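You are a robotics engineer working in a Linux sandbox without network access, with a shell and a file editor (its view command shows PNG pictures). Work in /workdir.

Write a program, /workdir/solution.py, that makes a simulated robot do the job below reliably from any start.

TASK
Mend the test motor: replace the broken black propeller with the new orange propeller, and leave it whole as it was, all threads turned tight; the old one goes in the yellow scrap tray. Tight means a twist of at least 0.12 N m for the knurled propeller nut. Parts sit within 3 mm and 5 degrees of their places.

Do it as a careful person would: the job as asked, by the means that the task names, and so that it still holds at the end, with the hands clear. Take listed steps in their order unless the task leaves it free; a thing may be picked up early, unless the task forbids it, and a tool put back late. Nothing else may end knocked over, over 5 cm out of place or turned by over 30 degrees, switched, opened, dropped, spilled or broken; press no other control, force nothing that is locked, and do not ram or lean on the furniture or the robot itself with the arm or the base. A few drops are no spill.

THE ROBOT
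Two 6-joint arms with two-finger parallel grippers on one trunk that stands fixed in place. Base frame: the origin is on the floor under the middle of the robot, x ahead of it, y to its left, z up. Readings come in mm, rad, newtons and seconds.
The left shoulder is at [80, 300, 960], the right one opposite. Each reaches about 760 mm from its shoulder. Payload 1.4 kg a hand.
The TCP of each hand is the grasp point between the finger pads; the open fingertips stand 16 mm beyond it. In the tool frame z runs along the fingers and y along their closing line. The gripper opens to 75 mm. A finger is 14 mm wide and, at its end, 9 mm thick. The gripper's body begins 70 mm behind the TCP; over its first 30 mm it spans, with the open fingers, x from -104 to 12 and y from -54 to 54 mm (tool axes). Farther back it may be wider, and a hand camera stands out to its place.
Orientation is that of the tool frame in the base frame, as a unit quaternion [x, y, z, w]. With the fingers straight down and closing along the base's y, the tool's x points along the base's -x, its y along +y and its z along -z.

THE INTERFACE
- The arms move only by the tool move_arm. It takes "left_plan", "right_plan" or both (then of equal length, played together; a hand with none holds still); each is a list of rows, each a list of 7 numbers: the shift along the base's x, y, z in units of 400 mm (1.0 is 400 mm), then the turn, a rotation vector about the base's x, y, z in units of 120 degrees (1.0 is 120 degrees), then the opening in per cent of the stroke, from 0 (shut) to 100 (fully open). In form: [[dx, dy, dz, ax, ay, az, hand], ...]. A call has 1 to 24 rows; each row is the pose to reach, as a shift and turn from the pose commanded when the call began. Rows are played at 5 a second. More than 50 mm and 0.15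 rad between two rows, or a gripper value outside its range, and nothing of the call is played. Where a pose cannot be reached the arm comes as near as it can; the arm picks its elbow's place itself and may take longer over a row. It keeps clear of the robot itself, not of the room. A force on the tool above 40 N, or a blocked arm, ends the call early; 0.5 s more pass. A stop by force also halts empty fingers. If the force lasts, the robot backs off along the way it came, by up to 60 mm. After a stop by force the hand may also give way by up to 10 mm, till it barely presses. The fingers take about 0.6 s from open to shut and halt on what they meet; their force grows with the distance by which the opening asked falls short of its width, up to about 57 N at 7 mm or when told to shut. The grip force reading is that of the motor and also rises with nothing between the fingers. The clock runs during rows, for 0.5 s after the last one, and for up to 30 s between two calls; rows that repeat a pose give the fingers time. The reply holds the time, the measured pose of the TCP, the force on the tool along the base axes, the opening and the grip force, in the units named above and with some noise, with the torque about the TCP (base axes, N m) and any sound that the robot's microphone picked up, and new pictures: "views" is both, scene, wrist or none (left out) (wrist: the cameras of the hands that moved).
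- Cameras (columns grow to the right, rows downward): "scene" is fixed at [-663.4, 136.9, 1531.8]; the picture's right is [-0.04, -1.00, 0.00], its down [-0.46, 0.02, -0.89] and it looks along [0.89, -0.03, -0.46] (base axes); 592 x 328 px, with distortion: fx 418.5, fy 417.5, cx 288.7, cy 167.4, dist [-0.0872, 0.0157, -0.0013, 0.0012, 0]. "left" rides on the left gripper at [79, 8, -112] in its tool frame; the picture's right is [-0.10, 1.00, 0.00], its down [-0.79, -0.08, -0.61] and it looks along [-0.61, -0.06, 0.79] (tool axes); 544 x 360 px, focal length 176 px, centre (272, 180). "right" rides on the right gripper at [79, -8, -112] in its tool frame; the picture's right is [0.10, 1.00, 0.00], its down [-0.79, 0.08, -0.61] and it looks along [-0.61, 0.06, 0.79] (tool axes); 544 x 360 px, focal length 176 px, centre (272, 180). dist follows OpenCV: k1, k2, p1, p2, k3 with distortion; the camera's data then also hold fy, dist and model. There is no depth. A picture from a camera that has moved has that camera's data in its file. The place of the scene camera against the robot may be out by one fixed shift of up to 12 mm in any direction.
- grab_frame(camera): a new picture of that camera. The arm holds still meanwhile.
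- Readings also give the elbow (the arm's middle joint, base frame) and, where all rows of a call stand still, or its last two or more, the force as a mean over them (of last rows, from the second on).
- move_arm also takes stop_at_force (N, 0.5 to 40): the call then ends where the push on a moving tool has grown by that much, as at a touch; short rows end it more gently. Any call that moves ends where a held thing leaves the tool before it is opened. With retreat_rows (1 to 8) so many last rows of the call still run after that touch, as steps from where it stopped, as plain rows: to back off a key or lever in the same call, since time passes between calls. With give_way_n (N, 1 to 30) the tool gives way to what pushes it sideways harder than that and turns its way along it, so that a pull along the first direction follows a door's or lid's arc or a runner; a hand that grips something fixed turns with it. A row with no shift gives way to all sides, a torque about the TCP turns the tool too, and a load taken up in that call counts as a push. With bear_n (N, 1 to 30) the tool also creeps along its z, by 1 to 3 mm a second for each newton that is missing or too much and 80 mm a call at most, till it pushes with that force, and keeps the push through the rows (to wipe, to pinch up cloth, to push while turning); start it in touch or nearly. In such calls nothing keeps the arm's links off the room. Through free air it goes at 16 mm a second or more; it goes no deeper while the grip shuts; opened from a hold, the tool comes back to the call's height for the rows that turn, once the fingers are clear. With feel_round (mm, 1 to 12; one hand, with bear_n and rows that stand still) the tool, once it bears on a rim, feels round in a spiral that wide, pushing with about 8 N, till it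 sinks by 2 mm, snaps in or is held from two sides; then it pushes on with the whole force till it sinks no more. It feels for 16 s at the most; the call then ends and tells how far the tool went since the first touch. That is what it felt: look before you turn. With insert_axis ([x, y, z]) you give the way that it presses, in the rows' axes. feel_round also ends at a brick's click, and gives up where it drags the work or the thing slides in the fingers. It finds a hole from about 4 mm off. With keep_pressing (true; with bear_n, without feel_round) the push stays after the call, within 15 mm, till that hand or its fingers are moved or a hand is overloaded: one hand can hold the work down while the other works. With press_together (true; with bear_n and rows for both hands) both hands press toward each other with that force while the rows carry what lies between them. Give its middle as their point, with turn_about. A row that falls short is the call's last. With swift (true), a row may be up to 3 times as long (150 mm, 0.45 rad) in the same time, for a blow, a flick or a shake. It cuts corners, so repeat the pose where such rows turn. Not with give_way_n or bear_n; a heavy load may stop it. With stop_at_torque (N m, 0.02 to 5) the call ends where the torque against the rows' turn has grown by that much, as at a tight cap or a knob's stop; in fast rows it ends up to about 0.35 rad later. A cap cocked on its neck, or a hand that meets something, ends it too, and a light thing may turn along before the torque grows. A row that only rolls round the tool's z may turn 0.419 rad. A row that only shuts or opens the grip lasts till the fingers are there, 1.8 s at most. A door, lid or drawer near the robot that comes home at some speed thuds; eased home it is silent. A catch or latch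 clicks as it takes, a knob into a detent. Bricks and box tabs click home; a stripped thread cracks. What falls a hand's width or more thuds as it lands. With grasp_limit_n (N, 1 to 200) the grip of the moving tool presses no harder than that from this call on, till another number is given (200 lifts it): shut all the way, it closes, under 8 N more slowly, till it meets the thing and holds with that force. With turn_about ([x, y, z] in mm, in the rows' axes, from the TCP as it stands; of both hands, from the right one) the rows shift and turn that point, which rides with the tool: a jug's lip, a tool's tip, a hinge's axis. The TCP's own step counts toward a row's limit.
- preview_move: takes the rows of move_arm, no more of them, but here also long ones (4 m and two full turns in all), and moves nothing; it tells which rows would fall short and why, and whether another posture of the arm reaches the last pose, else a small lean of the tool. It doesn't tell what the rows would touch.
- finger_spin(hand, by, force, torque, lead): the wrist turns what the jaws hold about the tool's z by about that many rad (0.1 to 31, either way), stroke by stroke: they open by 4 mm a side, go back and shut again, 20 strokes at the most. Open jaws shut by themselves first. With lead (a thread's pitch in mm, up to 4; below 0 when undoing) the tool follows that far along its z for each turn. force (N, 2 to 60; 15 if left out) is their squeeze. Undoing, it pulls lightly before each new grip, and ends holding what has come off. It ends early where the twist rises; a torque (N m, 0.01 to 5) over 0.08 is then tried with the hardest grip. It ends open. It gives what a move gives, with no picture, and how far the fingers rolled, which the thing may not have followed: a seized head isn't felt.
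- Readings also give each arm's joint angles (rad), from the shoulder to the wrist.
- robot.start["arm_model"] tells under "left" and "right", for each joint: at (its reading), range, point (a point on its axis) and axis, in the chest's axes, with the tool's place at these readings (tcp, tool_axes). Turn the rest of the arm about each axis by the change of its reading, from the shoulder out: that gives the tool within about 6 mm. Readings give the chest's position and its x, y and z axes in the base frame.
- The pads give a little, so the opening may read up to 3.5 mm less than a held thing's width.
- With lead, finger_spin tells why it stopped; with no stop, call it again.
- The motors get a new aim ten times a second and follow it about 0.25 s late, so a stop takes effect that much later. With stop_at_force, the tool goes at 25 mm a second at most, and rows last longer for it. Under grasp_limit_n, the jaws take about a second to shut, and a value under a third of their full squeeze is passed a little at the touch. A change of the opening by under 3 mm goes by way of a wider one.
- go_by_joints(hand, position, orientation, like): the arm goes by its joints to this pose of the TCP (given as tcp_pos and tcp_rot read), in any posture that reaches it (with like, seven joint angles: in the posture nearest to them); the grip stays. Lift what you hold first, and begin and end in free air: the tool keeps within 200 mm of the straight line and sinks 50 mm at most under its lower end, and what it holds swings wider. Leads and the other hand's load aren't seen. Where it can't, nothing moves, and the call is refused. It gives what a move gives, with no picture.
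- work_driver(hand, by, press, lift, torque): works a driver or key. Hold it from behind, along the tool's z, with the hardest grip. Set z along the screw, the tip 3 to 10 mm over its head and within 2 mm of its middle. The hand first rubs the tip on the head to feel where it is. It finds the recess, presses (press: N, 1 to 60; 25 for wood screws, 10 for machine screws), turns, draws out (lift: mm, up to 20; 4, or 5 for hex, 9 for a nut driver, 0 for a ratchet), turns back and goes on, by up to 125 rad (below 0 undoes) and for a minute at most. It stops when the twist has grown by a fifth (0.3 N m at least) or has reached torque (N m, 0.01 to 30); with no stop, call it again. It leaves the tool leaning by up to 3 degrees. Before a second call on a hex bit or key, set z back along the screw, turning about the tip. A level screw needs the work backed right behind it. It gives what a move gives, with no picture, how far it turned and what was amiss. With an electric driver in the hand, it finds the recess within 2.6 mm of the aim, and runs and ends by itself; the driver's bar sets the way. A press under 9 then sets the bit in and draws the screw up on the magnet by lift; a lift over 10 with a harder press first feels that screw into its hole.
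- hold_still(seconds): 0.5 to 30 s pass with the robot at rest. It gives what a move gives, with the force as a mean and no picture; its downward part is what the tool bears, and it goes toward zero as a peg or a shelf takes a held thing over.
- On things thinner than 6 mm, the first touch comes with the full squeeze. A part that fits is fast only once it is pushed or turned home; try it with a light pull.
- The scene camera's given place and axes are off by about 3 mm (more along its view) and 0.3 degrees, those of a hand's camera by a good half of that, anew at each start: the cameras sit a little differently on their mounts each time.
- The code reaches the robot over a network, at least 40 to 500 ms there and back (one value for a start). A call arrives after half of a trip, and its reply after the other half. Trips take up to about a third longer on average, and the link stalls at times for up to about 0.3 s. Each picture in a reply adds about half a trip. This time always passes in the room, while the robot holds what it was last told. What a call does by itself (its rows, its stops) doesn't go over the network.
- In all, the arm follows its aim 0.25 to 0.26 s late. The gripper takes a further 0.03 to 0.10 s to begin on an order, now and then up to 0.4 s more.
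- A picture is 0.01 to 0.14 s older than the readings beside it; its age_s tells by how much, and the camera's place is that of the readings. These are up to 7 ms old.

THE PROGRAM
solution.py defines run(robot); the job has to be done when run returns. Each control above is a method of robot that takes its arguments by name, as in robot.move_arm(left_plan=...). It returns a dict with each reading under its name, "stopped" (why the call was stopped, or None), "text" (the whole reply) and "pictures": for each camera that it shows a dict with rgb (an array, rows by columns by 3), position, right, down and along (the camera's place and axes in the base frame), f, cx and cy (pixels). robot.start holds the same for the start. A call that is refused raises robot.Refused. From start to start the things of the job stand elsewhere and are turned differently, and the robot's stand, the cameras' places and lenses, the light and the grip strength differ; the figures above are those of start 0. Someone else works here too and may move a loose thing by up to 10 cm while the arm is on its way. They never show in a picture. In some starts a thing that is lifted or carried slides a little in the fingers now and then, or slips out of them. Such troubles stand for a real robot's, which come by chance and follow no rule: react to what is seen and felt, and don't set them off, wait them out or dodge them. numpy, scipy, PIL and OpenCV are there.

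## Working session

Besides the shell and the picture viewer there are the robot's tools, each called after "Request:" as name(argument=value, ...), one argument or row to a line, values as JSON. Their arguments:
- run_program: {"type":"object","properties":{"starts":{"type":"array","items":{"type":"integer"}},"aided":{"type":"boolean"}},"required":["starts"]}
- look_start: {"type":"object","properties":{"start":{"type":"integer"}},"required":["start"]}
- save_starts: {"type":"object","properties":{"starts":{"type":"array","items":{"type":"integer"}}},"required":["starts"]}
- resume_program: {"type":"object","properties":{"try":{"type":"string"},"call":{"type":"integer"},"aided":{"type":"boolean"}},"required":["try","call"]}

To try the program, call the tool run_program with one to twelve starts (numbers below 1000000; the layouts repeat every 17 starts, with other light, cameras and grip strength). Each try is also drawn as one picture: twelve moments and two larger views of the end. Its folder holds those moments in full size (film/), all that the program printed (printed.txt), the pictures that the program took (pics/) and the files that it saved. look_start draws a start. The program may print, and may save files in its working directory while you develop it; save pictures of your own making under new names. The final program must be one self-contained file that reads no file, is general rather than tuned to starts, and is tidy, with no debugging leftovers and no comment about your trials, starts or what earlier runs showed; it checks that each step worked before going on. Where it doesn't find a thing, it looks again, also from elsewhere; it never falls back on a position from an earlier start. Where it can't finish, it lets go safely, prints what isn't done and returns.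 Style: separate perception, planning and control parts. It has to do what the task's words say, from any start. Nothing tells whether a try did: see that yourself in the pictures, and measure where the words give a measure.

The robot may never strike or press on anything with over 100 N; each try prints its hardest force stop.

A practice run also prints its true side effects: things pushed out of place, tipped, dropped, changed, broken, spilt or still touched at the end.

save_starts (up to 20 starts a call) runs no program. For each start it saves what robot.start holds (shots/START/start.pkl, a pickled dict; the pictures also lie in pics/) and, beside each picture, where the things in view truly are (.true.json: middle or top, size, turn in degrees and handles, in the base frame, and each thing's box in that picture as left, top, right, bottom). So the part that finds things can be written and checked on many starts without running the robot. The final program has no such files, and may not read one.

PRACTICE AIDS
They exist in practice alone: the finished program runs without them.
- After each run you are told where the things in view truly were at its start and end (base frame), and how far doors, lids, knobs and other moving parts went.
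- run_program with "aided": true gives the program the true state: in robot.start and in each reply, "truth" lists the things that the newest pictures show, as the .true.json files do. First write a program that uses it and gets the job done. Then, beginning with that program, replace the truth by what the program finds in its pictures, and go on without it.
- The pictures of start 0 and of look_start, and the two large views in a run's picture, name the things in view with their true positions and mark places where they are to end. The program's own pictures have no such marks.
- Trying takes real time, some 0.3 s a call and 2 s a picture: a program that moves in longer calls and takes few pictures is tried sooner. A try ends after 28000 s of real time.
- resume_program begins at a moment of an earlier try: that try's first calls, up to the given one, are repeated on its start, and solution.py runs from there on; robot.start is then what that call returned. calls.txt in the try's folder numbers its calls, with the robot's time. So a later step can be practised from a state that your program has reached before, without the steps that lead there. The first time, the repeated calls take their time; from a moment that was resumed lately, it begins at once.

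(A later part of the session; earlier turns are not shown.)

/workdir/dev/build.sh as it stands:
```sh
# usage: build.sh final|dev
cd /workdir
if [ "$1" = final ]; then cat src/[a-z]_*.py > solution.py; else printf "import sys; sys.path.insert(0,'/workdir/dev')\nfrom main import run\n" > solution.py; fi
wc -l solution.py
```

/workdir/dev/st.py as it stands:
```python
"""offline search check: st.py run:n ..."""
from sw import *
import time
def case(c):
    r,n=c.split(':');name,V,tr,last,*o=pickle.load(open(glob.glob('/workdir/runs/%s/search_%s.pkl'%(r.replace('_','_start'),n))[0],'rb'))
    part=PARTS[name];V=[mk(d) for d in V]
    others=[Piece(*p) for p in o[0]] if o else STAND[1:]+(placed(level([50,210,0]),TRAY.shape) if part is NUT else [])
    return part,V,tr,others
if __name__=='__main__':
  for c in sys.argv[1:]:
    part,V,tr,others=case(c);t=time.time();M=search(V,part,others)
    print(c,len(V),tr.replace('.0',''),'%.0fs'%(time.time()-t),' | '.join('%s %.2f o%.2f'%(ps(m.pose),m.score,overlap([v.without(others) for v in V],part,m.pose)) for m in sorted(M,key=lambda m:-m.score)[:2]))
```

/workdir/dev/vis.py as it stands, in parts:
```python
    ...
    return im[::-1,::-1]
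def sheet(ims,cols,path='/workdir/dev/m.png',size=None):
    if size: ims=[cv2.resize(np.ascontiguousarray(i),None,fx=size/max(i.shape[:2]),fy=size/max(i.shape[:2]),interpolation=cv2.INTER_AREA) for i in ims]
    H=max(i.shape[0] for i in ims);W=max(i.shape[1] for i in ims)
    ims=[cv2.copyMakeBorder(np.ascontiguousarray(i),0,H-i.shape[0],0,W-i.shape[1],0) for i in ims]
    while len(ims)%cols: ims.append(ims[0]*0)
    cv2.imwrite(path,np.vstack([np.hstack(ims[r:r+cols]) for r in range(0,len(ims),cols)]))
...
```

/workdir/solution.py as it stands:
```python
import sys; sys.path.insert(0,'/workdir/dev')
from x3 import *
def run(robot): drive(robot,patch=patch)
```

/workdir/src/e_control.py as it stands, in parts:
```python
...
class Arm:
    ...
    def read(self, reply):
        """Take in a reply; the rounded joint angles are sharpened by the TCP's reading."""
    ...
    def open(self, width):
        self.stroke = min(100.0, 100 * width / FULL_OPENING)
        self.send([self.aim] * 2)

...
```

```bash
cd /workdir; cat src/a_geometry.py src/b_shapes.py
```

```text
"""Mend the test motor: swap its broken black propeller for the orange one.

Lengths are in mm and angles in rad. Once the motor stand has been found, all
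places are given in its frame: the origin lies on the table under the shaft,
x points away from the label and z up.
"""
from collections import namedtuple
from contextlib import suppress
from copy import copy
from dataclasses import dataclass
from functools import cached_property, lru_cache
from itertools import product

import cv2
import numpy as np
from scipy.linalg import block_diag

# =============================================================================
# Geometry
# =============================================================================

UP = np.array([0.0, 0.0, 1.0])
FINGERS_DOWN = np.diag([-1.0, 1.0, -1.0])


def norm(vectors):
    return np.linalg.norm(vectors, axis=-1)


def unit(vector):
    return np.asarray(vector, float) / max(norm(vector), 1e-9)


def turn(vector):
    """Rotation matrix of a rotation vector."""
    return cv2.Rodrigues(np.asarray(vector, float))[0]


def rotvec(matrix):
    return cv2.Rodrigues(np.asarray(matrix, float))[0][:, 0]


def pose(place=(0, 0, 0), axes=np.eye(3)):
    frame = np.zeros((4, 4))
    frame[:3, :3], frame[:3, 3], frame[3, 3] = axes, place, 1
    return frame


def level(place, yaw=0.0):
    """Pose of an upright thing."""
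    return pose(place, turn(UP * yaw))


def grasp(place, yaw):
    """Pose of the tool with the fingers straight down and the hand's bulk toward `yaw`."""
    return pose(place, turn(UP * yaw) @ FINGERS_DOWN)


def inverse(frame):
    return pose(-frame[:3, :3].T @ frame[:3, 3], frame[:3, :3].T)


def carry(frame, points):
    return np.asarray(points, float) @ frame[:3, :3].T + frame[:3, 3]


def raised(frame, height):
    return pose(UP * height) @ frame


def nudge(step):
    """Pose of a six-vector: a shift and a rotation vector."""
    return pose(step[:3], turn(step[3:]))


def twist(frame):
    return np.r_[frame[:3, 3], rotvec(frame[:3, :3])]


def between(start, end, share):
    swing = rotvec(end[:3, :3] @ start[:3, :3].T)
    return pose(start[:3, 3] + share * (end - start)[:3, 3], turn(share * swing) @ start[:3, :3])


def heading(vector):
    return np.arctan2(vector[1], vector[0])


def wrap(angle, period=2 * np.pi):
    return (angle + period / 2) % period - period / 2


def tilt(frame):
    """Angle between a frame's z and the vertical."""
    return np.arccos(np.clip(frame[2, 2], -1, 1))


def angle_between(first, second):
    return norm(rotvec(first[:3, :3].T @ second[:3, :3]))


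def spread(*sigmas):
    return np.diag(np.square(sigmas, dtype=float))


def in_own_axes(frame, covariance):
    """The covariance of a pose, turned from the room's axes to its own."""
    axes = block_diag(frame[:3, :3], frame[:3, :3])
    return axes.T @ covariance @ axes


def box(x0, x1, y0, y1, z0, z1):
    return np.array([(x, y, z) for x in (x0, x1) for y in (y0, y1) for z in (z0, z1)], float)


def lathe(*profile, count=40):
    """Points of a solid of revolution about z, from (radius, height) pairs."""
    angles = np.arange(count) * 2 * np.pi / count
    return np.concatenate([np.c_[r * np.cos(angles), r * np.sin(angles), np.full(count, z)]
                           for r, z in profile])


class Chain:
    """Kinematics of one arm, in the base frame."""

    JOINTS = [0, 1, 3, 4, 5, 6]
    WEIGHTS = np.array([1, 1, 1, 200, 200, 200.0])
    LEAST_BEND = 0.48

    def __init__(self, start, side):
        model, chest = start["arm_model"][side], np.array(start["chest position"])
        self.home = np.array(model["at"])[self.JOINTS]
        self.limits = np.array(model["range"])[self.JOINTS]
        self.points = np.array(model["point"])[self.JOINTS] + chest
        self.axes = np.array([unit(model["axis"][joint]) for joint in self.JOINTS])
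        self.tool = pose(model["tcp"] + chest, turn(rotvec(np.transpose(model["tool_axes"]))))

    def motion(self, joints):
        """The tool's pose and its Jacobian."""
        rotation, shift, points, axes = np.eye(3), np.zeros(3), [], []
        for point, axis, angle in zip(self.points, self.axes, joints - self.home):
            points.append(rotation @ point + shift)
            axes.append(rotation @ axis)
            rotation = rotation @ turn(axis * angle)
            shift = points[-1] - rotation @ point
        tool = pose(shift, rotation) @ self.tool
        axes, levers = np.array(axes).T, (tool[:3, 3] - points).T
        return tool, np.vstack([axes[[1, 2, 0]] * levers[[2, 0, 1]] - axes[[2, 0, 1]] * levers[[1, 2, 0]], axes])

    def pose(self, joints):
        return self.motion(joints)[0]

    def solve(self, goal, joints):
        """The joint angles near `joints` that reach a pose, or None."""
        misses = []
        while len(misses) < 8 or misses[-1] < 0.9 * misses[-5]:
            tool, jacobian = self.motion(joints)
            miss = np.append((goal - tool)[:3, 3], rotvec(goal[:3, :3] @ tool[:3, :3].T)) * self.WEIGHTS
            misses.append(norm(miss))
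            if misses[-1] < 0.02:
                return joints
            jacobian = jacobian * self.WEIGHTS[:, None]
            step = np.linalg.solve(jacobian.T @ jacobian + 4 * np.eye(6), jacobian.T @ miss)
            joints = joints + step * min(1, 0.4 / np.abs(step).max())
        return None

    def margin(self, joints):
        """How far the joints are from their limits; an elbow that is nearly straight counts as at its limit."""
        return min((joints - self.limits[:, 0]).min(), (self.limits[:, 1] - joints).min(),
                   0.3 * (joints[2] - self.LEAST_BEND) + 0.02)


# =============================================================================
# What the things look like
# =============================================================================

# A shape is a list of convex pieces, the later ones in front. `cue` names the
# colour that fades at a piece's outline; a piece without one only hides others.
# A `line` is an open outline, given point by point.
Piece = namedtuple("Piece", "points cue line", defaults=(None, False))


@dataclass(eq=False)
class Part:
    """A loose thing. Its origin is the middle of its underside."""

    name: str
    shape: list
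    colour: str
    period: float = 0.0     # the turn after which it looks the same; 0 if it is round
    width: float = 0.0      # between the fingers
    hold: float = 0.0       # height of the TCP over its underside
    seat: float = 0.0       # height of its underside on the motor
    squeeze: float = 25.0   # grip force in N
    topple: float = 0.0     # its tilt when it lies on its side
    rights: float = 0.0     # the tilt from which it falls back upright
    thickness: float = 0.0  # between its faces, if it looks the same either way up

    @cached_property
    def points(self):
        return np.concatenate([piece.points for piece in self.shape])

    @cached_property
    def middle(self):
        return UP * self.points[:, 2].max() / 2

    def yaws(self, step):
        """The yaws at which it looks different when upright."""
        return np.arange(0, max(self.period, step / 2), step)

    def resting(self, axes):
        """Its pose on the table, its middle over the origin, when it is turned to `axes`."""
        return pose(-np.r_[(axes @ self.middle)[:2], (self.points @ axes[2]).min()], axes)

    def facing(self, place, direction):
        """Of the poses that look like `place`, one whose top is toward a direction."""
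        if self.thickness and place[:3, 2] @ direction < 0:
            return place @ pose(UP * self.thickness, turn([np.pi, 0, 0]))
        return place


def propeller(cue, short=np.inf):
    """A propeller with its blades along x; the one toward -x may be broken off `short`."""
    stations = np.array([9, 16, 28, 42, 58, 74, 88, 97, 102.3])
    chords = np.array([4.8, 6.3, 8.9, 10.15, 9.87, 8.2, 5.86, 3.77, 2.0])
    pitch = np.interp(stations, [9, 45, 101], [0.51, BLADE_PITCH, 0.2])
    across = np.c_[0 * chords, chords * np.cos(pitch), chords * np.sin(pitch)]
    blade = np.concatenate([np.outer(stations, [1, 0, 0]) + UP * BLADE_HEIGHT + edge * across for edge in (-1, 1)])
    return [Piece(blade, cue), Piece(blade[blade[:, 0] <= short] * [-1, -1, 1], cue),
            Piece(lathe((8.85, 0), (8.85, 11)), cue),
            Piece(box(7, 11, -3, 3, 3, 8)), Piece(box(-11, -7, -3, 3, 3, 8))]


TABLE_HEIGHT = 740.0
BASE_HEIGHT = 7.3
SHAFT_TOP = 128.0
NUT_TOP = 121.0
THREAD_TOP = 115.0
THREAD_PITCH = 1.0
HOLDER_FOOT = 12.0
HOLDER_HEIGHT = 26.0
TRAY_FLOOR = 4.0
BLADE_PITCH = 0.32
BLADE_HEIGHT = 5.35
FINGERTIP = 17.0
FULL_OPENING = 75.0

LABEL = Piece(box(-46, -33.5, -34.9, 34.9, BASE_HEIGHT, BASE_HEIGHT), "yellow")
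STAND = [
    Piece(box(-50, 50, -60, 60, BASE_HEIGHT, BASE_HEIGHT), "bright"),
    LABEL,
    *[Piece(box(x - 3, x + 3, y - 3, y + 3, 6, 46)) for x in (-22, 22) for y in (-22, 22)],
    Piece(box(-27.3, 27.9, -27.6, 27.6, 44.4, 47.7), "dark"),
    Piece(box(22, 52, -17, 17, 20, 58)),
    Piece(lathe((21, 50), (21, 84), (8, 92))),
    Piece(lathe((11.3, 92), (11.3, 98))),
    Piece(lathe((3.15, 98), (3.15, SHAFT_TOP))),
]
BASE = Piece(box(-50, 50, -60, 60, -10, BASE_HEIGHT))
HOLDER = [Piece(box(-40, 40, -25, 25, -10, HOLDER_FOOT)), Piece(lathe((9, HOLDER_FOOT), (9, HOLDER_HEIGHT), (3, 39)))]
ROBOT_FRONT = [Piece(box(-200, 178, -450, 450, 770, 870))]
TRAY_WALLS = [Piece(box(*span, 0, 30)) for span in ((-126, 126, -50, -43), (-126, 126, 43, 50),
                                                    (-126, -120, -50, 50), (120, 126, -50, 50))]

CONE = Part("nose cone", [Piece(lathe((17.3, 0.4), (17.2, 16), (15.3, 24), (12.9, 30), (9.8, 35),
                                      (6.5, 39), (4.1, 41), (0.5, 42)), "red")],
            "red", width=34.5, hold=20.0, seat=110.0, squeeze=45.0, topple=1.9, rights=0.72)
NUT = Part("nut", [Piece(lathe((10.7, 0), (11.5, 0.8), (11.5, 11.2), (10.7, 12)), "brass")],
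           "brass", width=23.0, hold=19.5, seat=109.0, squeeze=40.0, topple=1.57, rights=0.87, thickness=12.0)
HUB = dict(width=17.7, hold=19.8, seat=98.0, topple=1.47, rights=0.8, thickness=11.0)
OLD = Part("black propeller", propeller("dark", short=80), "dark", 2 * np.pi, **HUB)
NEW = Part("orange propeller", propeller("orange"), "orange", np.pi, **HUB)
TRAY = Part("scrap tray", [Piece(np.concatenate([
    lathe((10, z), count=16) + [x * (length - 10), y * (width - 10), 0]
    for length, width, z in ((125, 45.5, 0), (125.5, 49.6, 30)) for x in (-1, 1) for y in (-1, 1)]), "yellow")],
    "yellow", np.pi)

# The left hand's fingers as its camera sees them when fully open, in the tool frame.
FINGER_OUTLINES = (
    np.array([[6.0, -62.22, -54.78], [6.23, -58.19, -45.98], [6.29, -50.15, -27.28],
              [6.1, -43.95, -10.97], [6.16, -42.4, -0.91], [5.94, -40.88, 8.97],
              [5.2, -40.1, 15.17], [3.08, -39.01, 17.09], [-0.05, -38.53, 16.45],
              [-4.49, -37.6, 13.64], [-17.26, -37.86, 1.67], [-26.92, -37.86, -13.06],
              [-35.49, -37.74, -26.09], [-44.86, -37.57, -41.12]]),
    np.array([[6.39, 60.37, -61.57], [6.22, 59.54, -49.4], [6.03, 51.41, -29.84],
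              [6.06, 44.26, -12.79], [5.87, 42.4, -0.93], [5.58, 40.82, 8.84],
              [4.76, 40.45, 15.04], [3.47, 38.61, 17.56], [-0.08, 37.92, 16.66],
              [-4.01, 37.01, 12.17], [-15.57, 36.77, -2.18], [-21.94, 36.93, -11.89],
              [-27.51, 37.07, -20.5], [-34.87, 37.13, -32.92]]),
)


def finger_outlines(side, opening):
    mirror = [1, 1 if side == "left" else -1, 1]
    return [(points + [0, sign * (opening - FULL_OPENING) / 2, 0]) * mirror
            for points, sign in zip(FINGER_OUTLINES, (-1, 1))]


@lru_cache(maxsize=None)
def hand_points(opening):
    """Points all over the fingers, the hand and its camera, in the tool frame."""
    depths = np.array([FINGERTIP, 11, 3, -6, -16, -26, -34, -42])
    backs = np.interp(-depths, [-FINGERTIP, 6, 26, 42], [-4, -25, -52, -85])
    thicknesses = np.interp(-depths, [-FINGERTIP, 11, 42], [2, 7, 20])
    fingers = [(x, side * (opening / 2 + out), z) for z, back, thickness in zip(depths, backs, thicknesses)
               for x in np.arange(6, back - 5, -10) for out in (0, thickness) for side in (-1, 1)]
    blocks = [np.mgrid[-104:12:9j, -54:54:9j, -88:-48:4j], np.mgrid[-78:-8:6j, -35:35:6j, -160:-100:5j],
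              np.mgrid[10:94:7j, -24:24:4j, -132:-102:3j]]
    return np.concatenate([fingers] + [block.reshape(3, -1).T for block in blocks])


def placed(frame, shape):
    return [piece._replace(points=carry(frame, piece.points)) for piece in shape]


def gap(points, frame, shape):
    """The least distance from some points to the boxes round a shape's pieces; below 0 inside one."""
    points, least = carry(inverse(frame), points), np.inf
    for piece in shape:
        beyond = np.maximum(piece.points.min(0) - points, points - piece.points.max(0))
        least = min(least, (norm(np.maximum(beyond, 0)) + np.minimum(beyond.max(-1), 0)).min())
    return least


def ground(point):
    """The height of the table or of the stand's base under a point."""
    return BASE_HEIGHT * (np.abs(point[..., :2]) < BASE.points[:, :2].max(0) + 2).all(-1)


def plain(shape):
    return [piece._replace(cue=None) for piece in shape]
```

```bash
cd /workdir; cat src/e_control.py; cat dev/main.py dev/x3.py dev/o.sh dev/s.sh dev/w3.py dev/ed.py
```

```text
# =============================================================================
# Control
# =============================================================================

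class Trouble(Exception):
    """A step of the job could not be done."""


class Arm:
    """Moves one arm in the calibrated frame, making up for the friction of its joints.

    A joint comes to rest short of its aim by `band` on the side it came from, and
    off by a slowly changing `bias`; both are learned from the moves in free air.
    """

    STIFFNESS = np.array([80, 80, 80, 10, 10, 10.0])
    BACKLASH = np.array([0.002, 0, 0, 0, 0, 0])
    ROW_SHIFT, ROW_TURN, MOST_ROWS = 48.0, 0.145, 24

    def __init__(self, robot, side):
        self.robot, self.side = robot, side
        self.chain = Chain(robot.start, side)
        picture = robot.start["pictures"][side]
        given = inverse(self.chain.pose(self.chain.home)) @ camera_pose(picture)
        self.mount = measure_mount(picture, given, side, robot.start[side + "_opening"])
        self.calibration = Calibration(self.chain, self.mount)
        self.aim, self.bias, self.lean = self.chain.home, np.zeros(6), np.zeros(6)
        self.motors, self.slack = self.chain.home, np.zeros(6)
        self.band = np.array([6, 12, 11, 7, 6, 7]) * 1e-3
        self.stroke, self.sounds = 100.0, ""
        self.read(robot.start)

    # ---- readings

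    def read(self, reply):
        """Take in a reply; the rounded joint angles are sharpened by the TCP's reading."""
        self.reply = reply
        self.sounds += str(reply.get("heard", ""))
        motors = np.array(reply[self.side + "_joint angles"])[Chain.JOINTS]
        tool, jacobian = self.chain.motion(motors)
        shift, miss = jacobian[:3], reply[self.side + "_tcp_pos"] - tool[:3, 3]
        motors += shift.T @ np.linalg.solve(shift @ shift.T + 200 ** 2 * np.eye(3), miss)
        self.slack = np.clip(self.slack + motors - self.motors, -self.BACKLASH, self.BACKLASH)
        self.motors = motors

    @property
    def joints(self):
        return self.motors - self.slack

    @property
    def tool(self):
        return self.calibration.tool(self.joints)

    @property
    def opening(self):
        return self.reply[self.side + "_opening"]

    @property
    def twist(self):
        """The torque that the tool bears about the vertical, in N m."""
        return self.reply[self.side + "_moment"][2]

    @property
    def shoulder(self):
        return carry(self.calibration.base, self.chain.points[0])

    def outward(self, place):
        """The level direction from the shoulder to a place."""
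        return unit((np.asarray(place) - self.shoulder) * [1, 1, 0])

    def leaned(self, tool, angle):
        """A tool pose with the fingers swung away from the shoulder."""
        return pose(tool[:3, 3], turn(np.cross(self.outward(tool[:3, 3]), UP) * angle) @ tool[:3, :3])

    def solve(self, goal, near=None, lean=0.9, margin=0.025):
        """The joint readings for a pose, leaned by as little as it takes and `lean` at most, or None."""
        near, angle = self.chain.home if near is None else near, 0.0
        while angle <= lean:
            joints = self.calibration.joints(self.leaned(goal, angle), near)
            lack = 0.2 if joints is None else margin - self.chain.margin(joints)
            if lack <= 0:
                return joints
            angle += np.clip(0.4 * lack, 0.003, 0.08)
            near = near if joints is None or lack > 1 else joints
        return None

    def posture(self, goal, near=None):
        """Like `solve`, for a pose that has to be in reach."""
        joints = self.solve(goal, near)
        if joints is None:
            raise Trouble("a pose is out of reach")
        return joints

    # ---- commands

    def send(self, aims, **options):
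        """Play a list of joint aims, in as many rows and calls as they need."""
        frames, postures = [self.chain.pose(self.aim)], [self.aim]
        for aim in aims:
            aim = np.clip(aim, self.chain.limits[:, 0] + 0.005, self.chain.limits[:, 1] - 0.005)
            step, last = twist(inverse(frames[-1]) @ self.chain.pose(aim)), postures[-1]
            count = int(max(norm(step[:3]) / self.ROW_SHIFT, norm(step[3:]) / self.ROW_TURN) * 1.02) + 1
            for share in np.arange(1, count + 1) / count:
                postures.append(last + share * (aim - last))
                frames.append(self.chain.pose(postures[-1]))
        for first in range(0, len(frames) - 1, self.MOST_ROWS):
            origin, *batch = frames[first:first + self.MOST_ROWS + 1]
            rows = [[*(frame - origin)[:3, 3] / 400,
                     *rotvec(frame[:3, :3] @ origin[:3, :3].T) / np.radians(120), self.stroke]
                    for frame in batch]
            try:
                self.read(self.robot.move_arm(**{self.side + "_plan": np.array(rows).tolist()}, **options))
            except self.robot.Refused as refusal:
                raise Trouble(f"a move was refused ({refusal})") from None
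            self.aim = postures[first + len(batch)]
            if self.reply["stopped"]:
                self.aim, self.lean = self.joints + self.bias, np.zeros(6)
                raise Trouble(f"the arm was stopped ({self.reply['stopped']})")

    def follow(self, path, free=True, load=np.zeros(6)):
        """Pass through a list of joint readings; `load` is a joint torque to add on top."""
        aims, last = [], self.joints
        for joints in path:
            moving = np.abs(joints - last) > 0.0007
            self.lean = np.where(moving, np.sign(joints - last), self.lean)
            last = np.where(moving, joints, last)
            aims.append(joints + self.bias + self.band * self.lean + load / self.STIFFNESS)
        before = self.joints
        self.send(aims + aims[-1:])
        swept = np.ptp([before, *path], axis=0) > 0.01
        self.slack = np.where(swept, self.BACKLASH * self.lean, self.slack)
        if free:
            short = np.clip(path[-1] - self.joints, -0.015, 0.015)
            self.bias = self.bias + 0.35 * short
            learn = 0.15 * (np.abs(self.joints - before) > 0.003)
            self.band = np.clip(self.band + learn * short * self.lean, 0.002, 0.025)

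    def trace(self, course, count):
        """Joint readings along a course, a function from 0..1 to poses, easing in and out."""
        shares = np.arange(1, count + 1) / count
        if count > 2:
            shares = np.r_[shares[0] / 2, shares[:-1], 1 - shares[0] / 3, 1]
        path = [self.joints]
        for share in shares:
            path.append(self.posture(course(share), path[-1]))
        return path[1:]

    def move(self, goal, step=25.0, **options):
        """Go straight to a pose, by `step` a row."""
        start = self.tool
        count = int(max(norm((goal - start)[:3, 3]) / step, angle_between(start, goal) / 0.13)) + 1
        self.follow(self.trace(lambda share: between(start, goal, share), count), **options)

    def screw(self, start, angle, rise, **options):
        """From the pose `start`, turn about the shaft while rising. Gives the pose aimed at."""
        def course(share):
            return level(UP * rise * share, angle * share) @ start
        self.follow(self.trace(course, int(abs(angle) / 0.13) + 1), **options)
        return course(1)

    def swing(self, joints, pace=0.1):
        """Go to a posture by the joints."""
        start = self.joints
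        count = int(np.max(np.abs(joints - start) * [1, 1, 1, 0.7, 0.7, 0.7]) / pace) + 1
        shares = np.r_[0.4, np.arange(1, count), count - 0.3, count] / count
        self.follow([start + share * (joints - start) for share in shares])

    def settle(self, goal, point=(0, 0, 0), across=0.5, along=1.2, askew=0.02, tries=25):
        """Bring a point that rides with the tool to where it is at `goal`, with the lightest joints that can."""
        axes = self.calibration.tool(self.posture(goal, self.joints))[:3, :3]
        limits, bias = np.array([across, across, along, askew, askew, askew]), self.bias
        for _ in range(tries):
            if np.abs(self.bias - bias).max() > 0.025:
                self.bias = bias
                self.relax()
                break
            tool = self.tool
            miss = np.r_[carry(goal, point) - carry(tool, point), rotvec(axes @ tool[:3, :3].T)] / limits
            if max(norm(miss[:2]), abs(miss[2]), norm(miss[3:])) < 1 and not self.lean[1]:
                return True
            slopes = self.calibration.slopes(self.joints)[:, :6]
            slopes[:3] += np.cross(slopes[3:].T, carry(tool, point)).T
            slopes /= limits[:, None]
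            for movers in ([3, 4, 5], [0, 3, 4, 5], [2, 3, 4, 5], [0, 2, 3, 4, 5], [0, 1, 2, 3, 4, 5]):
                joints = self.joints.copy()
                joints[movers] += np.linalg.lstsq(slopes[:, movers], miss, rcond=None)[0]
                if norm(miss - slopes @ (joints - self.joints)) < 0.8 and self.chain.margin(joints) > 0.01:
                    break
            self.lean = np.zeros(6)
            self.follow([joints])
        return False

    def torques(self, force=(0, 0, 0), moment=(0, 0, 0)):
        """The joint torques with which the tool exerts a force (N) and a moment (N m)."""
        jacobian = self.chain.motion(self.joints + self.calibration.offsets)[1]
        axes = self.calibration.base[:3, :3].T
        return jacobian[:3].T @ axes @ force / 1000 + jacobian[3:].T @ axes @ moment

    def heard(self, sound):
        """Whether a sound was picked up since the last asking."""
        sounds, self.sounds = self.sounds, ""
        return sound in sounds

    def relax(self):
        """Stop pushing on anything."""
        self.lean = np.zeros(6)
        self.follow([self.joints], free=False)

    def open(self, width):
        self.stroke = min(100.0, 100 * width / FULL_OPENING)
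        self.send([self.aim] * 2)

    def shut(self, force):
        self.stroke = 0.0
        self.send([self.aim] * 2, grasp_limit_n=force)

    def snapshot(self):
        """A picture from the hand, once it is at rest."""
        for _ in range(4):
            before = self.joints
            self.send([self.aim], views="wrist")
            if np.abs(self.joints - before).max() < 0.008:
                break
        view = View(self.reply["pictures"][self.side], self.tool @ self.mount)
        view.hide_hand(self.tool, self.side, self.opening)
        return view
"""dev driver: traces the job, saves it after each step, and resumes from a saved state"""
from core import *
import core,contextlib,os,traceback,io,time
from lib import Log
PARTS={p.name:p for p in(CONE,NUT,OLD,NEW,TRAY)}
def f1(x): return '['+' '.join('%.1f'%v for v in x)+']'
def ps(T): return 'None' if T is None else f1(T[:3,3])+' y%.0f t%.1f'%(np.degrees(heading(T[:,0])),np.degrees(tilt(T) if tilt(T)<2.2 else np.pi-tilt(T)))
class P(pickle.Pickler):
    def persistent_id(s,o):
        if isinstance(o,Part): return o.name
        if isinstance(o,Log): return 'robot'
        if isinstance(o,dict) and 'pictures' in o: return 'reply'
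def unpickle(path,robot):
    class U(pickle.Unpickler):
        def persistent_load(s,k): return robot if k=='robot' else robot.start if k=='reply' else PARTS[k]
    return U(open(path,'rb')).load()
def key(r): return '%.1f_%.1f_%.1f'%(r['t'],r['left_tcp_pos'][0],r['right_tcp_pos'][0])
G={}
def say(*a): print('%4d %4.0f'%(G['base']+G['robot'].n,G['robot'].last['t']),*a,flush=True)
def save(tag):
    with open('ck_%s.pkl'%key(G['robot'].last),'wb') as f: P(f).dump((G['job'],G['step'],G['base']+G['robot'].n,G.get('S')))
    say('SAVED',tag)
NAMES={'red nose cone':CONE,'knurled propeller nut':NUT,'broken black propeller':OLD,'orange propeller':NEW}
def truth(part):
    for t in G['robot'].last.get('truth') or []:
        if NAMES.get(t['name']) is part and 'centre' in t and G.get('S') is not None:
            c=carry(G['S'],t['centre'])-part.middle;return ' TRUE %s y%.0f t%d'%(f1(c),t['yaw']+np.degrees(heading(G['S'][:,0])),t['tilt'])
    return ''
def slim(v): return dict(rgb=v.rgb,camera=v.camera,f=v.focal,c=v.centre,hidden=v.hidden,stand=v.shows_stand)
def wrapm(cls,name,after,before=None):
    f=getattr(cls,name)
    def g(s,*a,**k):
        n=G['robot'].n;b=before(s,*a,**k) if before else None;r=f(s,*a,**k);after(s,r,G['robot'].n-n,b,*a,**k);return r
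    setattr(cls,name,g)
def trace():
    if G.get('traced'): return
    G['traced']=1
    def sent(s,r,n,b,*a,**k):
        h=[l for l in s.reply['text'].split('\n') if l.startswith('heard')]
        if h: say(' ',*h)
    wrapm(Arm,'send',sent)
    wrapm(Arm,'settle',lambda s,r,n,b,*a,**k:(not r or n>9) and say('  settle',r,n))
    wrapm(Arm,'screw',lambda s,r,n,b,*a,**k:s.stroke==0 and say('  screw %.2f M %.2f lag %.0f z %.1f op %.1f'%(a[1],s.twist,(s.aim-s.joints)[5]*1e3,s.tool[2,3],s.opening),s.reply[s.side+'_contact_force']))
    wrapm(Hand,'look',lambda s,r,n,b:r.shows_stand or say('  (no stand)'))
    wrapm(Hand,'sees',lambda s,r,n,b,v,p:say(' sees' if r else ' MISSES',p.name,ps(s.places[p]),truth(p)))
    wrapm(Hand,'seek',lambda s,r,n,b,p,*a:say(' FOUND',p.name,ps(s.places[p]),truth(p),G.get('n'),G.get('last')),lambda s,p,*a:G.update(n=0))
    wrapm(Hand,'measure_hold',lambda s,r,n,b:say(' hold',f1(s.hold[:3,3]),'d',f1(twist(inverse(b)@s.hold)*[1,1,1,57,57,57]),'at',ps(s.arm.tool@s.hold),truth(s.held)),lambda s:s.hold)
    wrapm(Hand,'take_hold',lambda s,r,n,b,p,g:say(' took',p.name,ps(s.arm.tool),'square' if g.square else 'askew','op',s.arm.opening))
    wrapm(Hand,'push_down',lambda s,r,n,b,t,h:say(' push',h,'->',ps(s.arm.tool@s.hold),s.arm.reply[s.arm.side+'_contact_force']))
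    wrapm(Hand,'aim_at_shaft',lambda s,r,n,b,p:say(' aimed',f1(p[:3,3]),ps(s.arm.tool@s.hold)))
    wrapm(Hand,'sees_seated',lambda s,r,n,b,p:say(' seated' if r else ' NOT SEATED',p.name,truth(p)))
    
    S=core.search
    def search(views,part,others,*a):
        M=S(views,part,others,*a);m=best(M)
        if True:
            with open('search_%d.pkl'%(G['base']+G['robot'].n),'wb') as f: pickle.dump((part.name,[slim(v) for v in views],truth(part),G['job'].hand.places.get(part),[Piece(*p) for p in others] and [tuple(p) for p in others]),f)
        G['n']=G.get('n',0)+1;G['last']='%d views %.2f'%(len(views),m.score);return M
    core.search=search
    wrapm(Planner,'shove',lambda s,r,n,b,p,*a:say(' shove',p.name,r and ps(r.tool)+f1(r.shift)))
    wrapm(Planner,'spot',lambda s,r,n,b,p,*a:say(' spot',p.name,ps(r)))
def drive(robot,stop=99,patch=None):
  with open('out.txt','w') as f, contextlib.redirect_stdout(f):
    start=robot.start;robot=Log(robot);G.update(robot=robot,base=0,step=0,S=None);trace()
    ck=glob.glob('/workdir/runs/*/ck_%s.pkl'%key(start)) if start['t']>0 else []
    if ck: job,G['step'],G['base'],G['S']=unpickle(sorted(ck)[0],robot)
    else:
        job=Job(robot);T={t['name']:t for t in start.get('truth') or []}
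        if 'red nose cone' in T: G['S']=inverse(level([*T['red nose cone']['centre'][:2],740],np.radians(T['red nose cone']['yaw']+90)))
    G['job']=job
    if patch and patch(job): return
    steps=job.steps()
    try:
        while G['step']<min(stop,len(steps)):
            name,step=steps[G['step']];say('STEP',G['step'],name)
            if not job.attempt(step): say('FAILED');break
            G['step']+=1
        if stop>=99: job.finish()
    except Exception: say(traceback.format_exc());return
    say('END')
def run(robot): drive(robot)
from x1 import *
def drop(job,rng,part,lo,hi):
    hand=job.hand;P=hand.planner;arm=hand.arm
    if not job.attempt(lambda:hand.fetch(part)): return False
    for _ in range(3000):
        p=pose([rng.uniform(-20,110),rng.uniform(-150,110),rng.uniform(lo,hi)],turn(np.r_[rng.normal(size=2)*0.45,0])@turn(UP*rng.uniform(-3,3)));t=p@inverse(hand.hold)
        if P.room[cells_of(p[:3,3])]>12 and 0.3<tilt(p)<0.8 and P.clearance(t,50,part)>10 and P.overhang(t,50)<10 and arm.solve(hover(t,40),lean=0) is not None and arm.solve(raised(t,182-t[2,3]),lean=0) is not None: break
    try: hand.travel(t)
    except Trouble as e: say(e)
    return lose(job,part)
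def patch(job):
    rng=np.random.default_rng(int(G['robot'].start['left_tcp_pos'][0]*10));job.attempt(job.survey);G['step']=1;job.attempt(job.take_off_cone);job.hand.MOST_SEARCHES=30
    for k in range(2):
        if not drop(job,rng,CONE,50,110): say('FAILED');return True
    if not job.attempt(lambda:(job.hand.fetch(CONE),job.hand.put_down())) or not job.attempt(job.take_off_nut): say('FAILED');return True
    G['step']=3
    for k in range(5):
        if not drop(job,rng,NUT,40,100): say('FAILED');return True
        if tilt(job.hand.places[NUT])>0.5 and not job.attempt(lambda:(job.hand.pick_up(NUT),job.hand.put_down())): say('FAILED');return True
        job.hand.look()
        if truth(NUT).endswith(('t180','t179')): say('FLIPPED');break
# usage: o.sh RUN [pattern]
grep -E "${2:-.}" /workdir/runs/$1/out.txt | cut -c1-220 | sed 's/  */ /g; s/\.0\b//g; s/-0\b/0/g; s/ propeller//; s/nose cone/cone/'
# usage: s.sh PREFIX : unusual events per start
for d in /workdir/runs/$1_start*; do echo "== ${d##*/} $(tail -1 $d/out.txt | tr -s ' ') pushes $(grep -c push $d/out.txt)"; sh /workdir/dev/o.sh ${d##*/} | grep -E "Mishap|MISS|FOUND|settle False|NOT|shove|FAILED|Error|thud|crack" | tail -n +3 | head -${2:-8} | cut -c1-110; done
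"""offline grips for awkward places"""
from w1 import *
from main import ps,f1
def tl(t): return f1(t[:3,3])+' y%.0f l%.0f'%(np.degrees(heading(-t[:,0])),180-np.degrees(tilt(t)))
def setup(run):
    a,V=loadviews(run);T=truths(run);h=Hand(a);P=Planner(a,bare_table(V),h.places);h.planner=P;h.places[OLD]=level(UP*98,np.pi/2)
    n=T['orange propeller'];h.places[NEW]=raised(n,-5);P.holder=raised(n,-31);h.places[TRAY]=raised(T['yellow scrap tray'],-15)@level(0,np.pi/2);return h,P
if __name__=='__main__':
  rng=np.random.default_rng(1)
  for run in sys.argv[1:]:
    h,P=setup('../runs/024_start'+run);del h.places[CONE]
    for part in (NUT,CONE,NEW):
        if part is NEW: h.places.pop(OLD,0)
        bad=[];n=0
        while n<10:
            ly=rng.random()<(0.3 if part.period else 0.6);p=level([*rng.uniform(-90,90,2),0],rng.uniform(-3.2,3.2))
            if rng.random()<0.3: p=level([*P.holder[:2,3],0])@level(p[:3,3]*0.6,heading(p[:,0]))
            if abs(p[0,3])<50 and abs(p[1,3])<60: p=raised(p,7.3)
            p=p@part.resting(turn([part.topple*ly,0,0]));pts=carry(p,part.points)
            if part.period: pts=carry(p,np.c_[np.arange(-100,101,4.),np.zeros(51),np.full(51,6)])
            g=min(gap(pts,np.eye(4),STAND[2:]),gap(pts,P.holder,HOLDER),gap(pts,np.eye(4),[BASE]) if p[2,3]-part.resting(p[:3,:3])[2,3]<1 else 99)
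            if g<(6 if part.period else 0.5) or g>15 or np.abs(p[:2,3]).max()<25: continue
            n+=1;h.places[part]=p;G=P.grip(part,p)
            if G is None:
                t=time.time();G=P.shove(part,p);bad.append('%s%s%s(%ds)'%(f1(p[:2,3]),'L'*ly,'+' if G else '!!',time.time()-t))
        del h.places[part];print(run,part.name,len(bad),*bad)
def sub(p,*pairs):
    import glob
    p=glob.glob('/workdir/src/'+p+'*.py')[0];s=open(p).read()
    for a,b in pairs:
        assert s.count(a)==1,(p,a,s.count(a));s=s.replace(a,b)
    open(p,'w').write(s)
def cut(p,a,b,new):
    import glob
    p=glob.glob('/workdir/src/'+p+'*.py')[0];s=open(p).read();assert s.count(a)==1,(a,s.count(a));i=s.index(a);j=s.index(b,i+1) if b else len(s)
    open(p,'w').write(s[:i]+new+s[j:])
```

```bash
cd /workdir; sh dev/build.sh final; python -c "import ast;ast.parse(open('solution.py').read())"; cp solution.py dev/final_a.py
```

```text
1924 solution.py
```

Request:
run_program(
  starts=[119,120,121],
)

```text
start 119: the program ran to its end; ended at 1063 s after 517 calls; force stops 0; side effects: none; picture: runs/041_start119/film.png
truly, at the start (base frame, mm): orange propeller middle [584.0, 179.0, 771.0], turned -38.0 degrees; red nose cone middle [396.0, 170.0, 871.0], turned -45.0 degrees; broken black propeller middle [389.0, 176.0, 843.0], turned -45.0 degrees; scrap tray top [283.0, 354.0, 744.0], turned -45.0 degrees; yellow scrap tray middle [283.0, 354.0, 755.0], turned -45.0 degrees; propeller leaflet middle [584.0, 440.0, 873.0], turned -48.0 degrees; propeller holder middle [584.0, 179.0, 759.0], turned -38.0 degrees; plywood deck middle [668.0, -138.0, 781.0], turned -45.0 degrees; yellow servo middle [668.0, 46.0, 763.0], turned -48.0 degrees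; blue radio battery middle [767.0, -286.0, 752.0], turned -40.0 degrees; white servo horn middle [732.0, 103.0, 757.0], turned -45.0 degrees; grey receiver middle [817.0, -237.0, 752.0], turned -49.0 degrees; green servo middle [711.0, 4.0, 763.0], turned -43.0 degrees
truly, at the end (base frame, mm): orange propeller middle [395.0, 170.0, 843.0], turned -45.0 degrees; red nose cone middle [396.0, 170.0, 871.0], turned -42.0 degrees; broken black propeller middle [281.0, 353.0, 749.0], turned 44.0 degrees; scrap tray top [283.0, 354.0, 744.0], turned -45.0 degrees; yellow scrap tray middle [283.0, 354.0, 755.0], turned -45.0 degrees; propeller leaflet middle [584.0, 440.0, 873.0], turned -48.0 degrees; propeller holder middle [584.0, 179.0, 759.0], turned -38.0 degrees; plywood deck middle [668.0, -138.0, 781.0], turned -45.0 degrees; blue radio battery middle [767.0, -286.0, 752.0], turned -40.0 degrees
The motor is mended.

start 120: the program ran to its end; ended at 1352 s after 722 calls; force stops 0; side effects: none; picture: runs/041_start120/film.png
truly, at the start (base frame, mm): orange propeller middle [588.0, -147.0, 771.0], turned -104.0 degrees; red nose cone middle [450.0, -60.0, 871.0], turned -90.0 degrees; broken black propeller middle [450.0, -50.0, 843.0], turned -90.0 degrees; scrap tray top [500.0, 150.0, 744.0], turned -90.0 degrees; yellow servo middle [555.0, -340.0, 763.0], turned -93.0 degrees; plywood deck middle [425.0, -470.0, 781.0], turned -90.0 degrees; green servo middle [555.0, -400.0, 763.0], turned -88.0 degrees; yellow scrap tray middle [500.0, 150.0, 755.0], turned -90.0 degrees; red servo middle [555.0, -460.0, 763.0], turned -86.0 degrees; white servo horn middle [640.0, -345.0, 757.0], turned -90.0 degrees; propeller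 holder middle [588.0, -147.0, 759.0], turned -104.0 degrees; white servo horn middle [640.0, -400.0, 757.0], turned -90.0 degrees; horn holder middle [640.0, -400.0, 748.0], turned -90.0 degrees; white servo horn middle [640.0, -455.0, 757.0], turned -90.0 degrees; black clamp strap middle [595.0, -560.0, 747.0], turned -87.0 degrees; blue radio battery middle [390.0, -645.0, 752.0], turned -85.0 degrees
truly, at the end (base frame, mm): orange propeller middle [449.0, -60.0, 843.0], turned 52.0 degrees; red nose cone middle [450.0, -60.0, 871.0], turned -102.0 degrees; broken black propeller middle [480.0, 144.0, 749.0], turned -177.0 degrees; scrap tray top [500.0, 150.0, 744.0], turned -90.0 degrees; yellow scrap tray middle [500.0, 150.0, 755.0], turned -90.0 degrees; plywood deck middle [425.0, -470.0, 781.0], turned -90.0 degrees; yellow servo middle [555.0, -340.0, 763.0], turned -93.0 degrees; green servo middle [555.0, -400.0, 763.0], turned -88.0 degrees; red servo middle [555.0, -460.0, 763.0], turned -86.0 degrees; propeller holder middle [588.0, -147.0, 759.0], turned -104.0 degrees; white servo horn middle [640.0, -345.0, 757.0], turned -90.0 degrees; white servo horn middle [640.0, -400.0, 757.0], turned -90.0 degrees; horn holder middle [640.0, -400.0, 748.0], turned -90.0 degrees; white servo horn middle [640.0, -455.0, 757.0], turned -90.0 degrees; blue radio battery middle [390.0, -645.0, 752.0], turned -85.0 degrees; grey receiver middle [460.0, -645.0, 752.0], turned -94.0 degrees
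Mishap: the arm was stopped (stopped in row 7 (right hand): the held thing left the tool; the commanded pose is now the measured one).
The motor is mended.

start 121: the program ran to its end; ended at 979 s after 532 calls; force stops 0; side effects: none; picture: runs/041_start121/film.png
truly, at the start (base frame, mm): orange propeller middle [563.0, -184.0, 771.0], turned -86.0 degrees; red nose cone middle [450.0, -160.0, 871.0], turned -90.0 degrees; broken black propeller middle [450.0, -150.0, 843.0], turned -90.0 degrees; scrap tray top [500.0, 50.0, 744.0], turned -90.0 degrees; propeller holder middle [563.0, -184.0, 759.0], turned -86.0 degrees; yellow servo middle [555.0, -440.0, 763.0], turned -93.0 degrees; green servo middle [555.0, -500.0, 763.0], turned -88.0 degrees; plywood deck middle [425.0, -570.0, 781.0], turned -90.0 degrees; yellow scrap tray middle [500.0, 50.0, 755.0], turned -90.0 degrees; white servo horn middle [640.0, -445.0, 757.0], turned -90.0 degrees; red servo middle [555.0, -560.0, 763.0], turned -86.0 degrees; white servo horn middle [640.0, -500.0, 757.0], turned -90.0 degrees; horn holder middle [640.0, -500.0, 748.0], turned -90.0 degrees; white servo horn middle [640.0, -555.0, 757.0], turned -90.0 degrees; propeller leaflet middle [760.0, -86.0, 873.0], turned -89.0 degrees; black clamp strap middle [595.0, -660.0, 747.0], turned -87.0 degrees
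truly, at the end (base frame, mm): orange propeller middle [451.0, -160.0, 843.0], turned 90.0 degrees; red nose cone middle [450.0, -160.0, 871.0], turned -92.0 degrees; broken black propeller middle [505.0, 52.0, 749.0], turned -179.0 degrees; scrap tray top [500.0, 50.0, 744.0], turned -90.0 degrees; yellow scrap tray middle [500.0, 50.0, 755.0], turned -90.0 degrees; yellow servo middle [555.0, -440.0, 763.0], turned -93.0 degrees; propeller holder middle [563.0, -185.0, 759.0], turned -86.0 degrees; plywood deck middle [425.0, -570.0, 781.0], turned -90.0 degrees; green servo middle [555.0, -500.0, 763.0], turned -88.0 degrees; white servo horn middle [640.0, -445.0, 757.0], turned -90.0 degrees; red servo middle [555.0, -560.0, 763.0], turned -86.0 degrees; white servo horn middle [640.0, -500.0, 757.0], turned -90.0 degrees; horn holder middle [640.0, -500.0, 748.0], turned -90.0 degrees
The motor is mended.
```

```bash
cd /workdir; ls runs/041_start120; grep -n -i -E "left the tool|thud|snap|click" runs/041_start120/calls.txt | cut -c1-200 | head; sed -n 1,3p runs/041_start120/calls.txt | cut -c1-300
```

```text
calls.txt
film
film.png
pics
printed.txt
solution.py
1 1.9 s move_arm
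2 3.6 s move_arm
3 6.1 s move_arm
```

View /workdir/runs/041_start120/film.png

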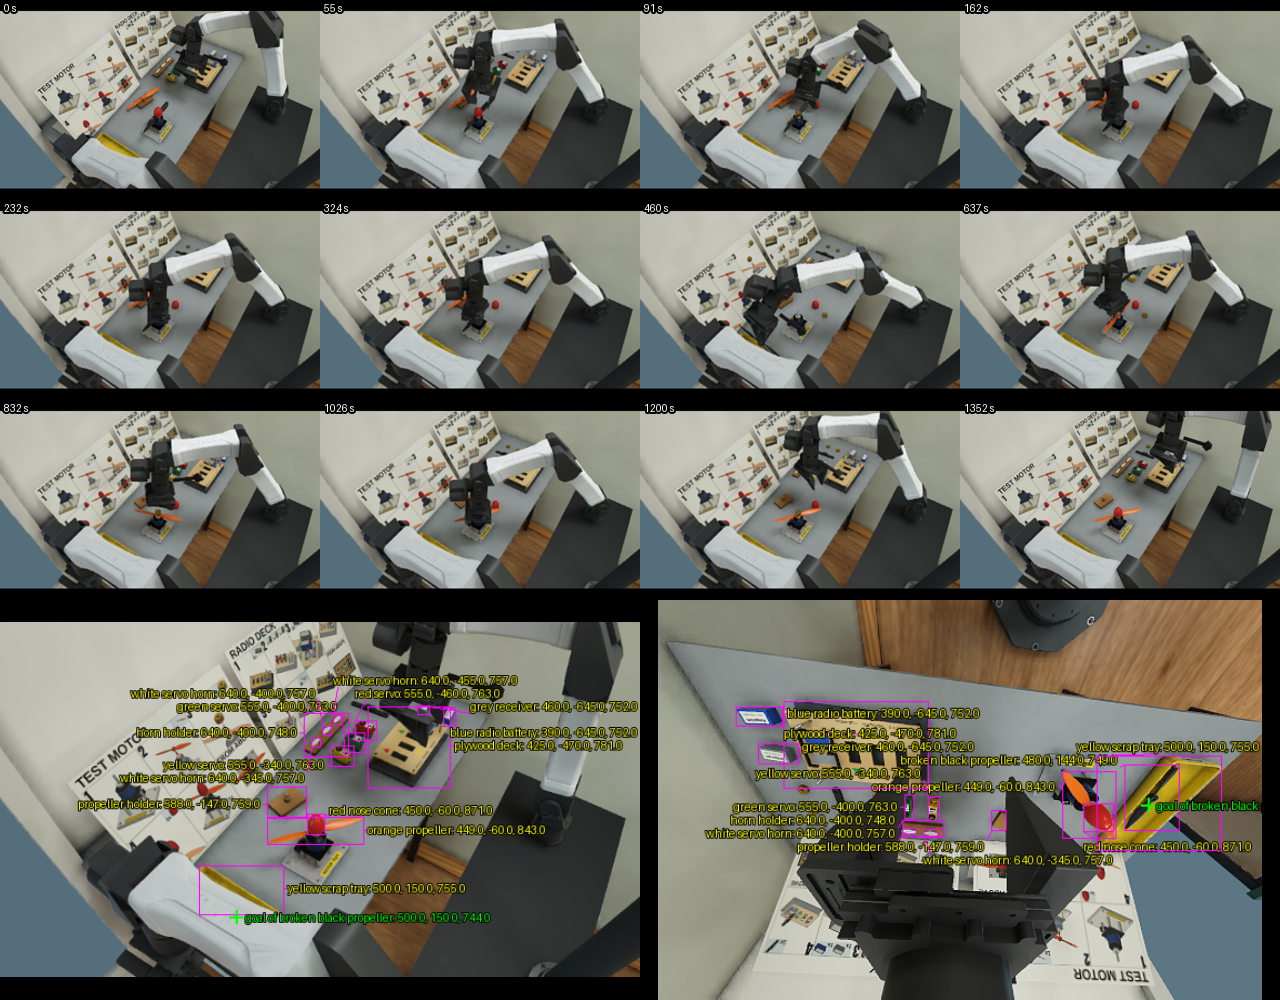

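```bash
cd /workdir; for s in 119 120 121; do ls -l --time-style=+%T runs/041_start$s | awk '{print $6,$7}' | tr '\n' ' '; echo; done; ls runs/041_start120/pics | wc -l; ls runs/041_start120/pics | tr '\n' ' ' | cut -c1-600; nproc; uptime; cat dev/p7.py | head -30
```

```text
  00:00:00 calls.txt 23:53:20 film 00:00:00 film.png 23:52:07 pics 23:52:13 printed.txt 23:30:46 solution.py 
  00:00:00 calls.txt 23:58:10 film 00:00:00 film.png 23:56:56 pics 23:57:03 printed.txt 23:30:50 solution.py 
  00:00:00 calls.txt 23:51:35 film 00:00:00 film.png 23:50:22 pics 23:50:28 printed.txt 23:30:49 solution.py 
182
000_left.json 000_left.png 000_right.json 000_right.png 000_scene.json 000_scene.png 005_left.json 005_left.png 009_right.json 009_right.png 012_right.json 012_right.png 016_right.json 016_right.png 019_right.json 019_right.png 024_right.json 024_right.png 028_right.json 028_right.png 035_right.json 035_right.png 040_right.json 040_right.png 050_right.json 050_right.png 056_right.json 056_right.png 059_right.json 059_right.png 071_right.json 071_right.png 086_right.json 086_right.png 099_right.json 099_right.png 111_right.json 111_right.png 123_right.json 123_right.png 134_right.json 134_right
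2
 00:01:16 up  7:28,  0 users,  load average: 0.08, 0.07, 0.14
from st import *
part,V,tr,others=case(sys.argv[1]);c=np.array(eval(sys.argv[2]),float);ims=[]
for v in V:
    p=np.round(v.project(c)).astype(int);im=cv2.copyMakeBorder(v.rgb,60,60,60,60,0);p=np.clip(p,0,[543,359])
    m=cv2.copyMakeBorder((v.mask(part.colour)*255).astype(np.uint8),60,60,60,60,0)
    ims.append(np.vstack([cv2.resize(x[p[1]:p[1]+120,p[0]:p[0]+120],None,fx=2,fy=2) for x in (im,np.dstack([m]*3))]))
cv2.imwrite('m.png',np.hstack(ims)[...,::-1])
```

```bash
cd /workdir; cat > dev/mont.py <<'E'
"""montage: mont.py RUN first last [scale]"""
import sys,glob,cv2,numpy as np,os
run,a,b=sys.argv[1],int(sys.argv[2]),int(sys.argv[3]);s=float(sys.argv[4]) if len(sys.argv)>4 else 0.5
fs=[f for f in sorted(glob.glob('/workdir/runs/%s/pics/*.png'%run),key=lambda f:int(os.path.basename(f).split('_')[0])) if a<=int(os.path.basename(f).split('_')[0])<=b]
ims=[]
for f in fs:
    im=cv2.resize(cv2.imread(f),(int(544*s),int(360*s)),interpolation=cv2.INTER_AREA);cv2.putText(im,os.path.basename(f).split('_')[0],(3,15),0,0.5,(0,255,255),2);ims.append(im)
n=max(1,int(1400//ims[0].shape[1]))
while len(ims)%n: ims.append(ims[0]*0)
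cv2.imwrite('/workdir/dev/m.png',np.vstack([np.hstack(ims[i:i+n]) for i in range(0,len(ims),n)]));print(len(fs))
E
awk '$2>520 && $2<800 {print $1}' runs/041_start120/calls.txt | sed -n '1p;$p'; python dev/mont.py 041_start120 270 440 0.42
```

```text
236
400
24
```

View /workdir/dev/m.png

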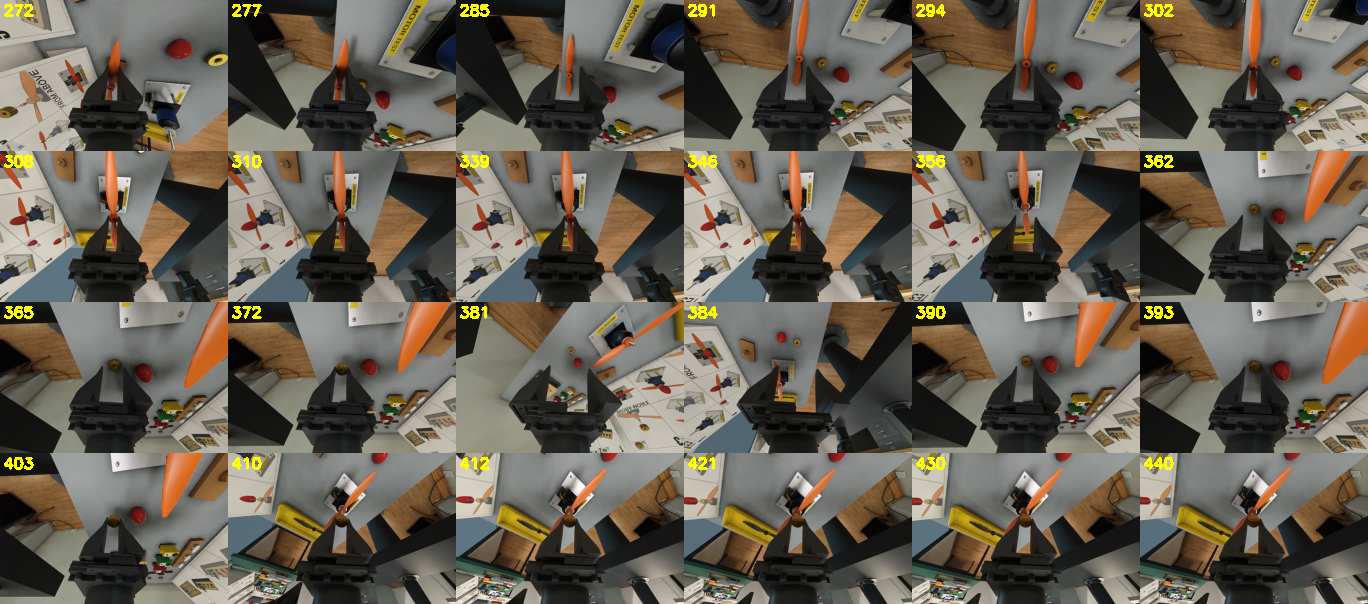

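```bash
cd /workdir; python dev/mont.py 041_start120 441 730 0.42
```

```text
22
```

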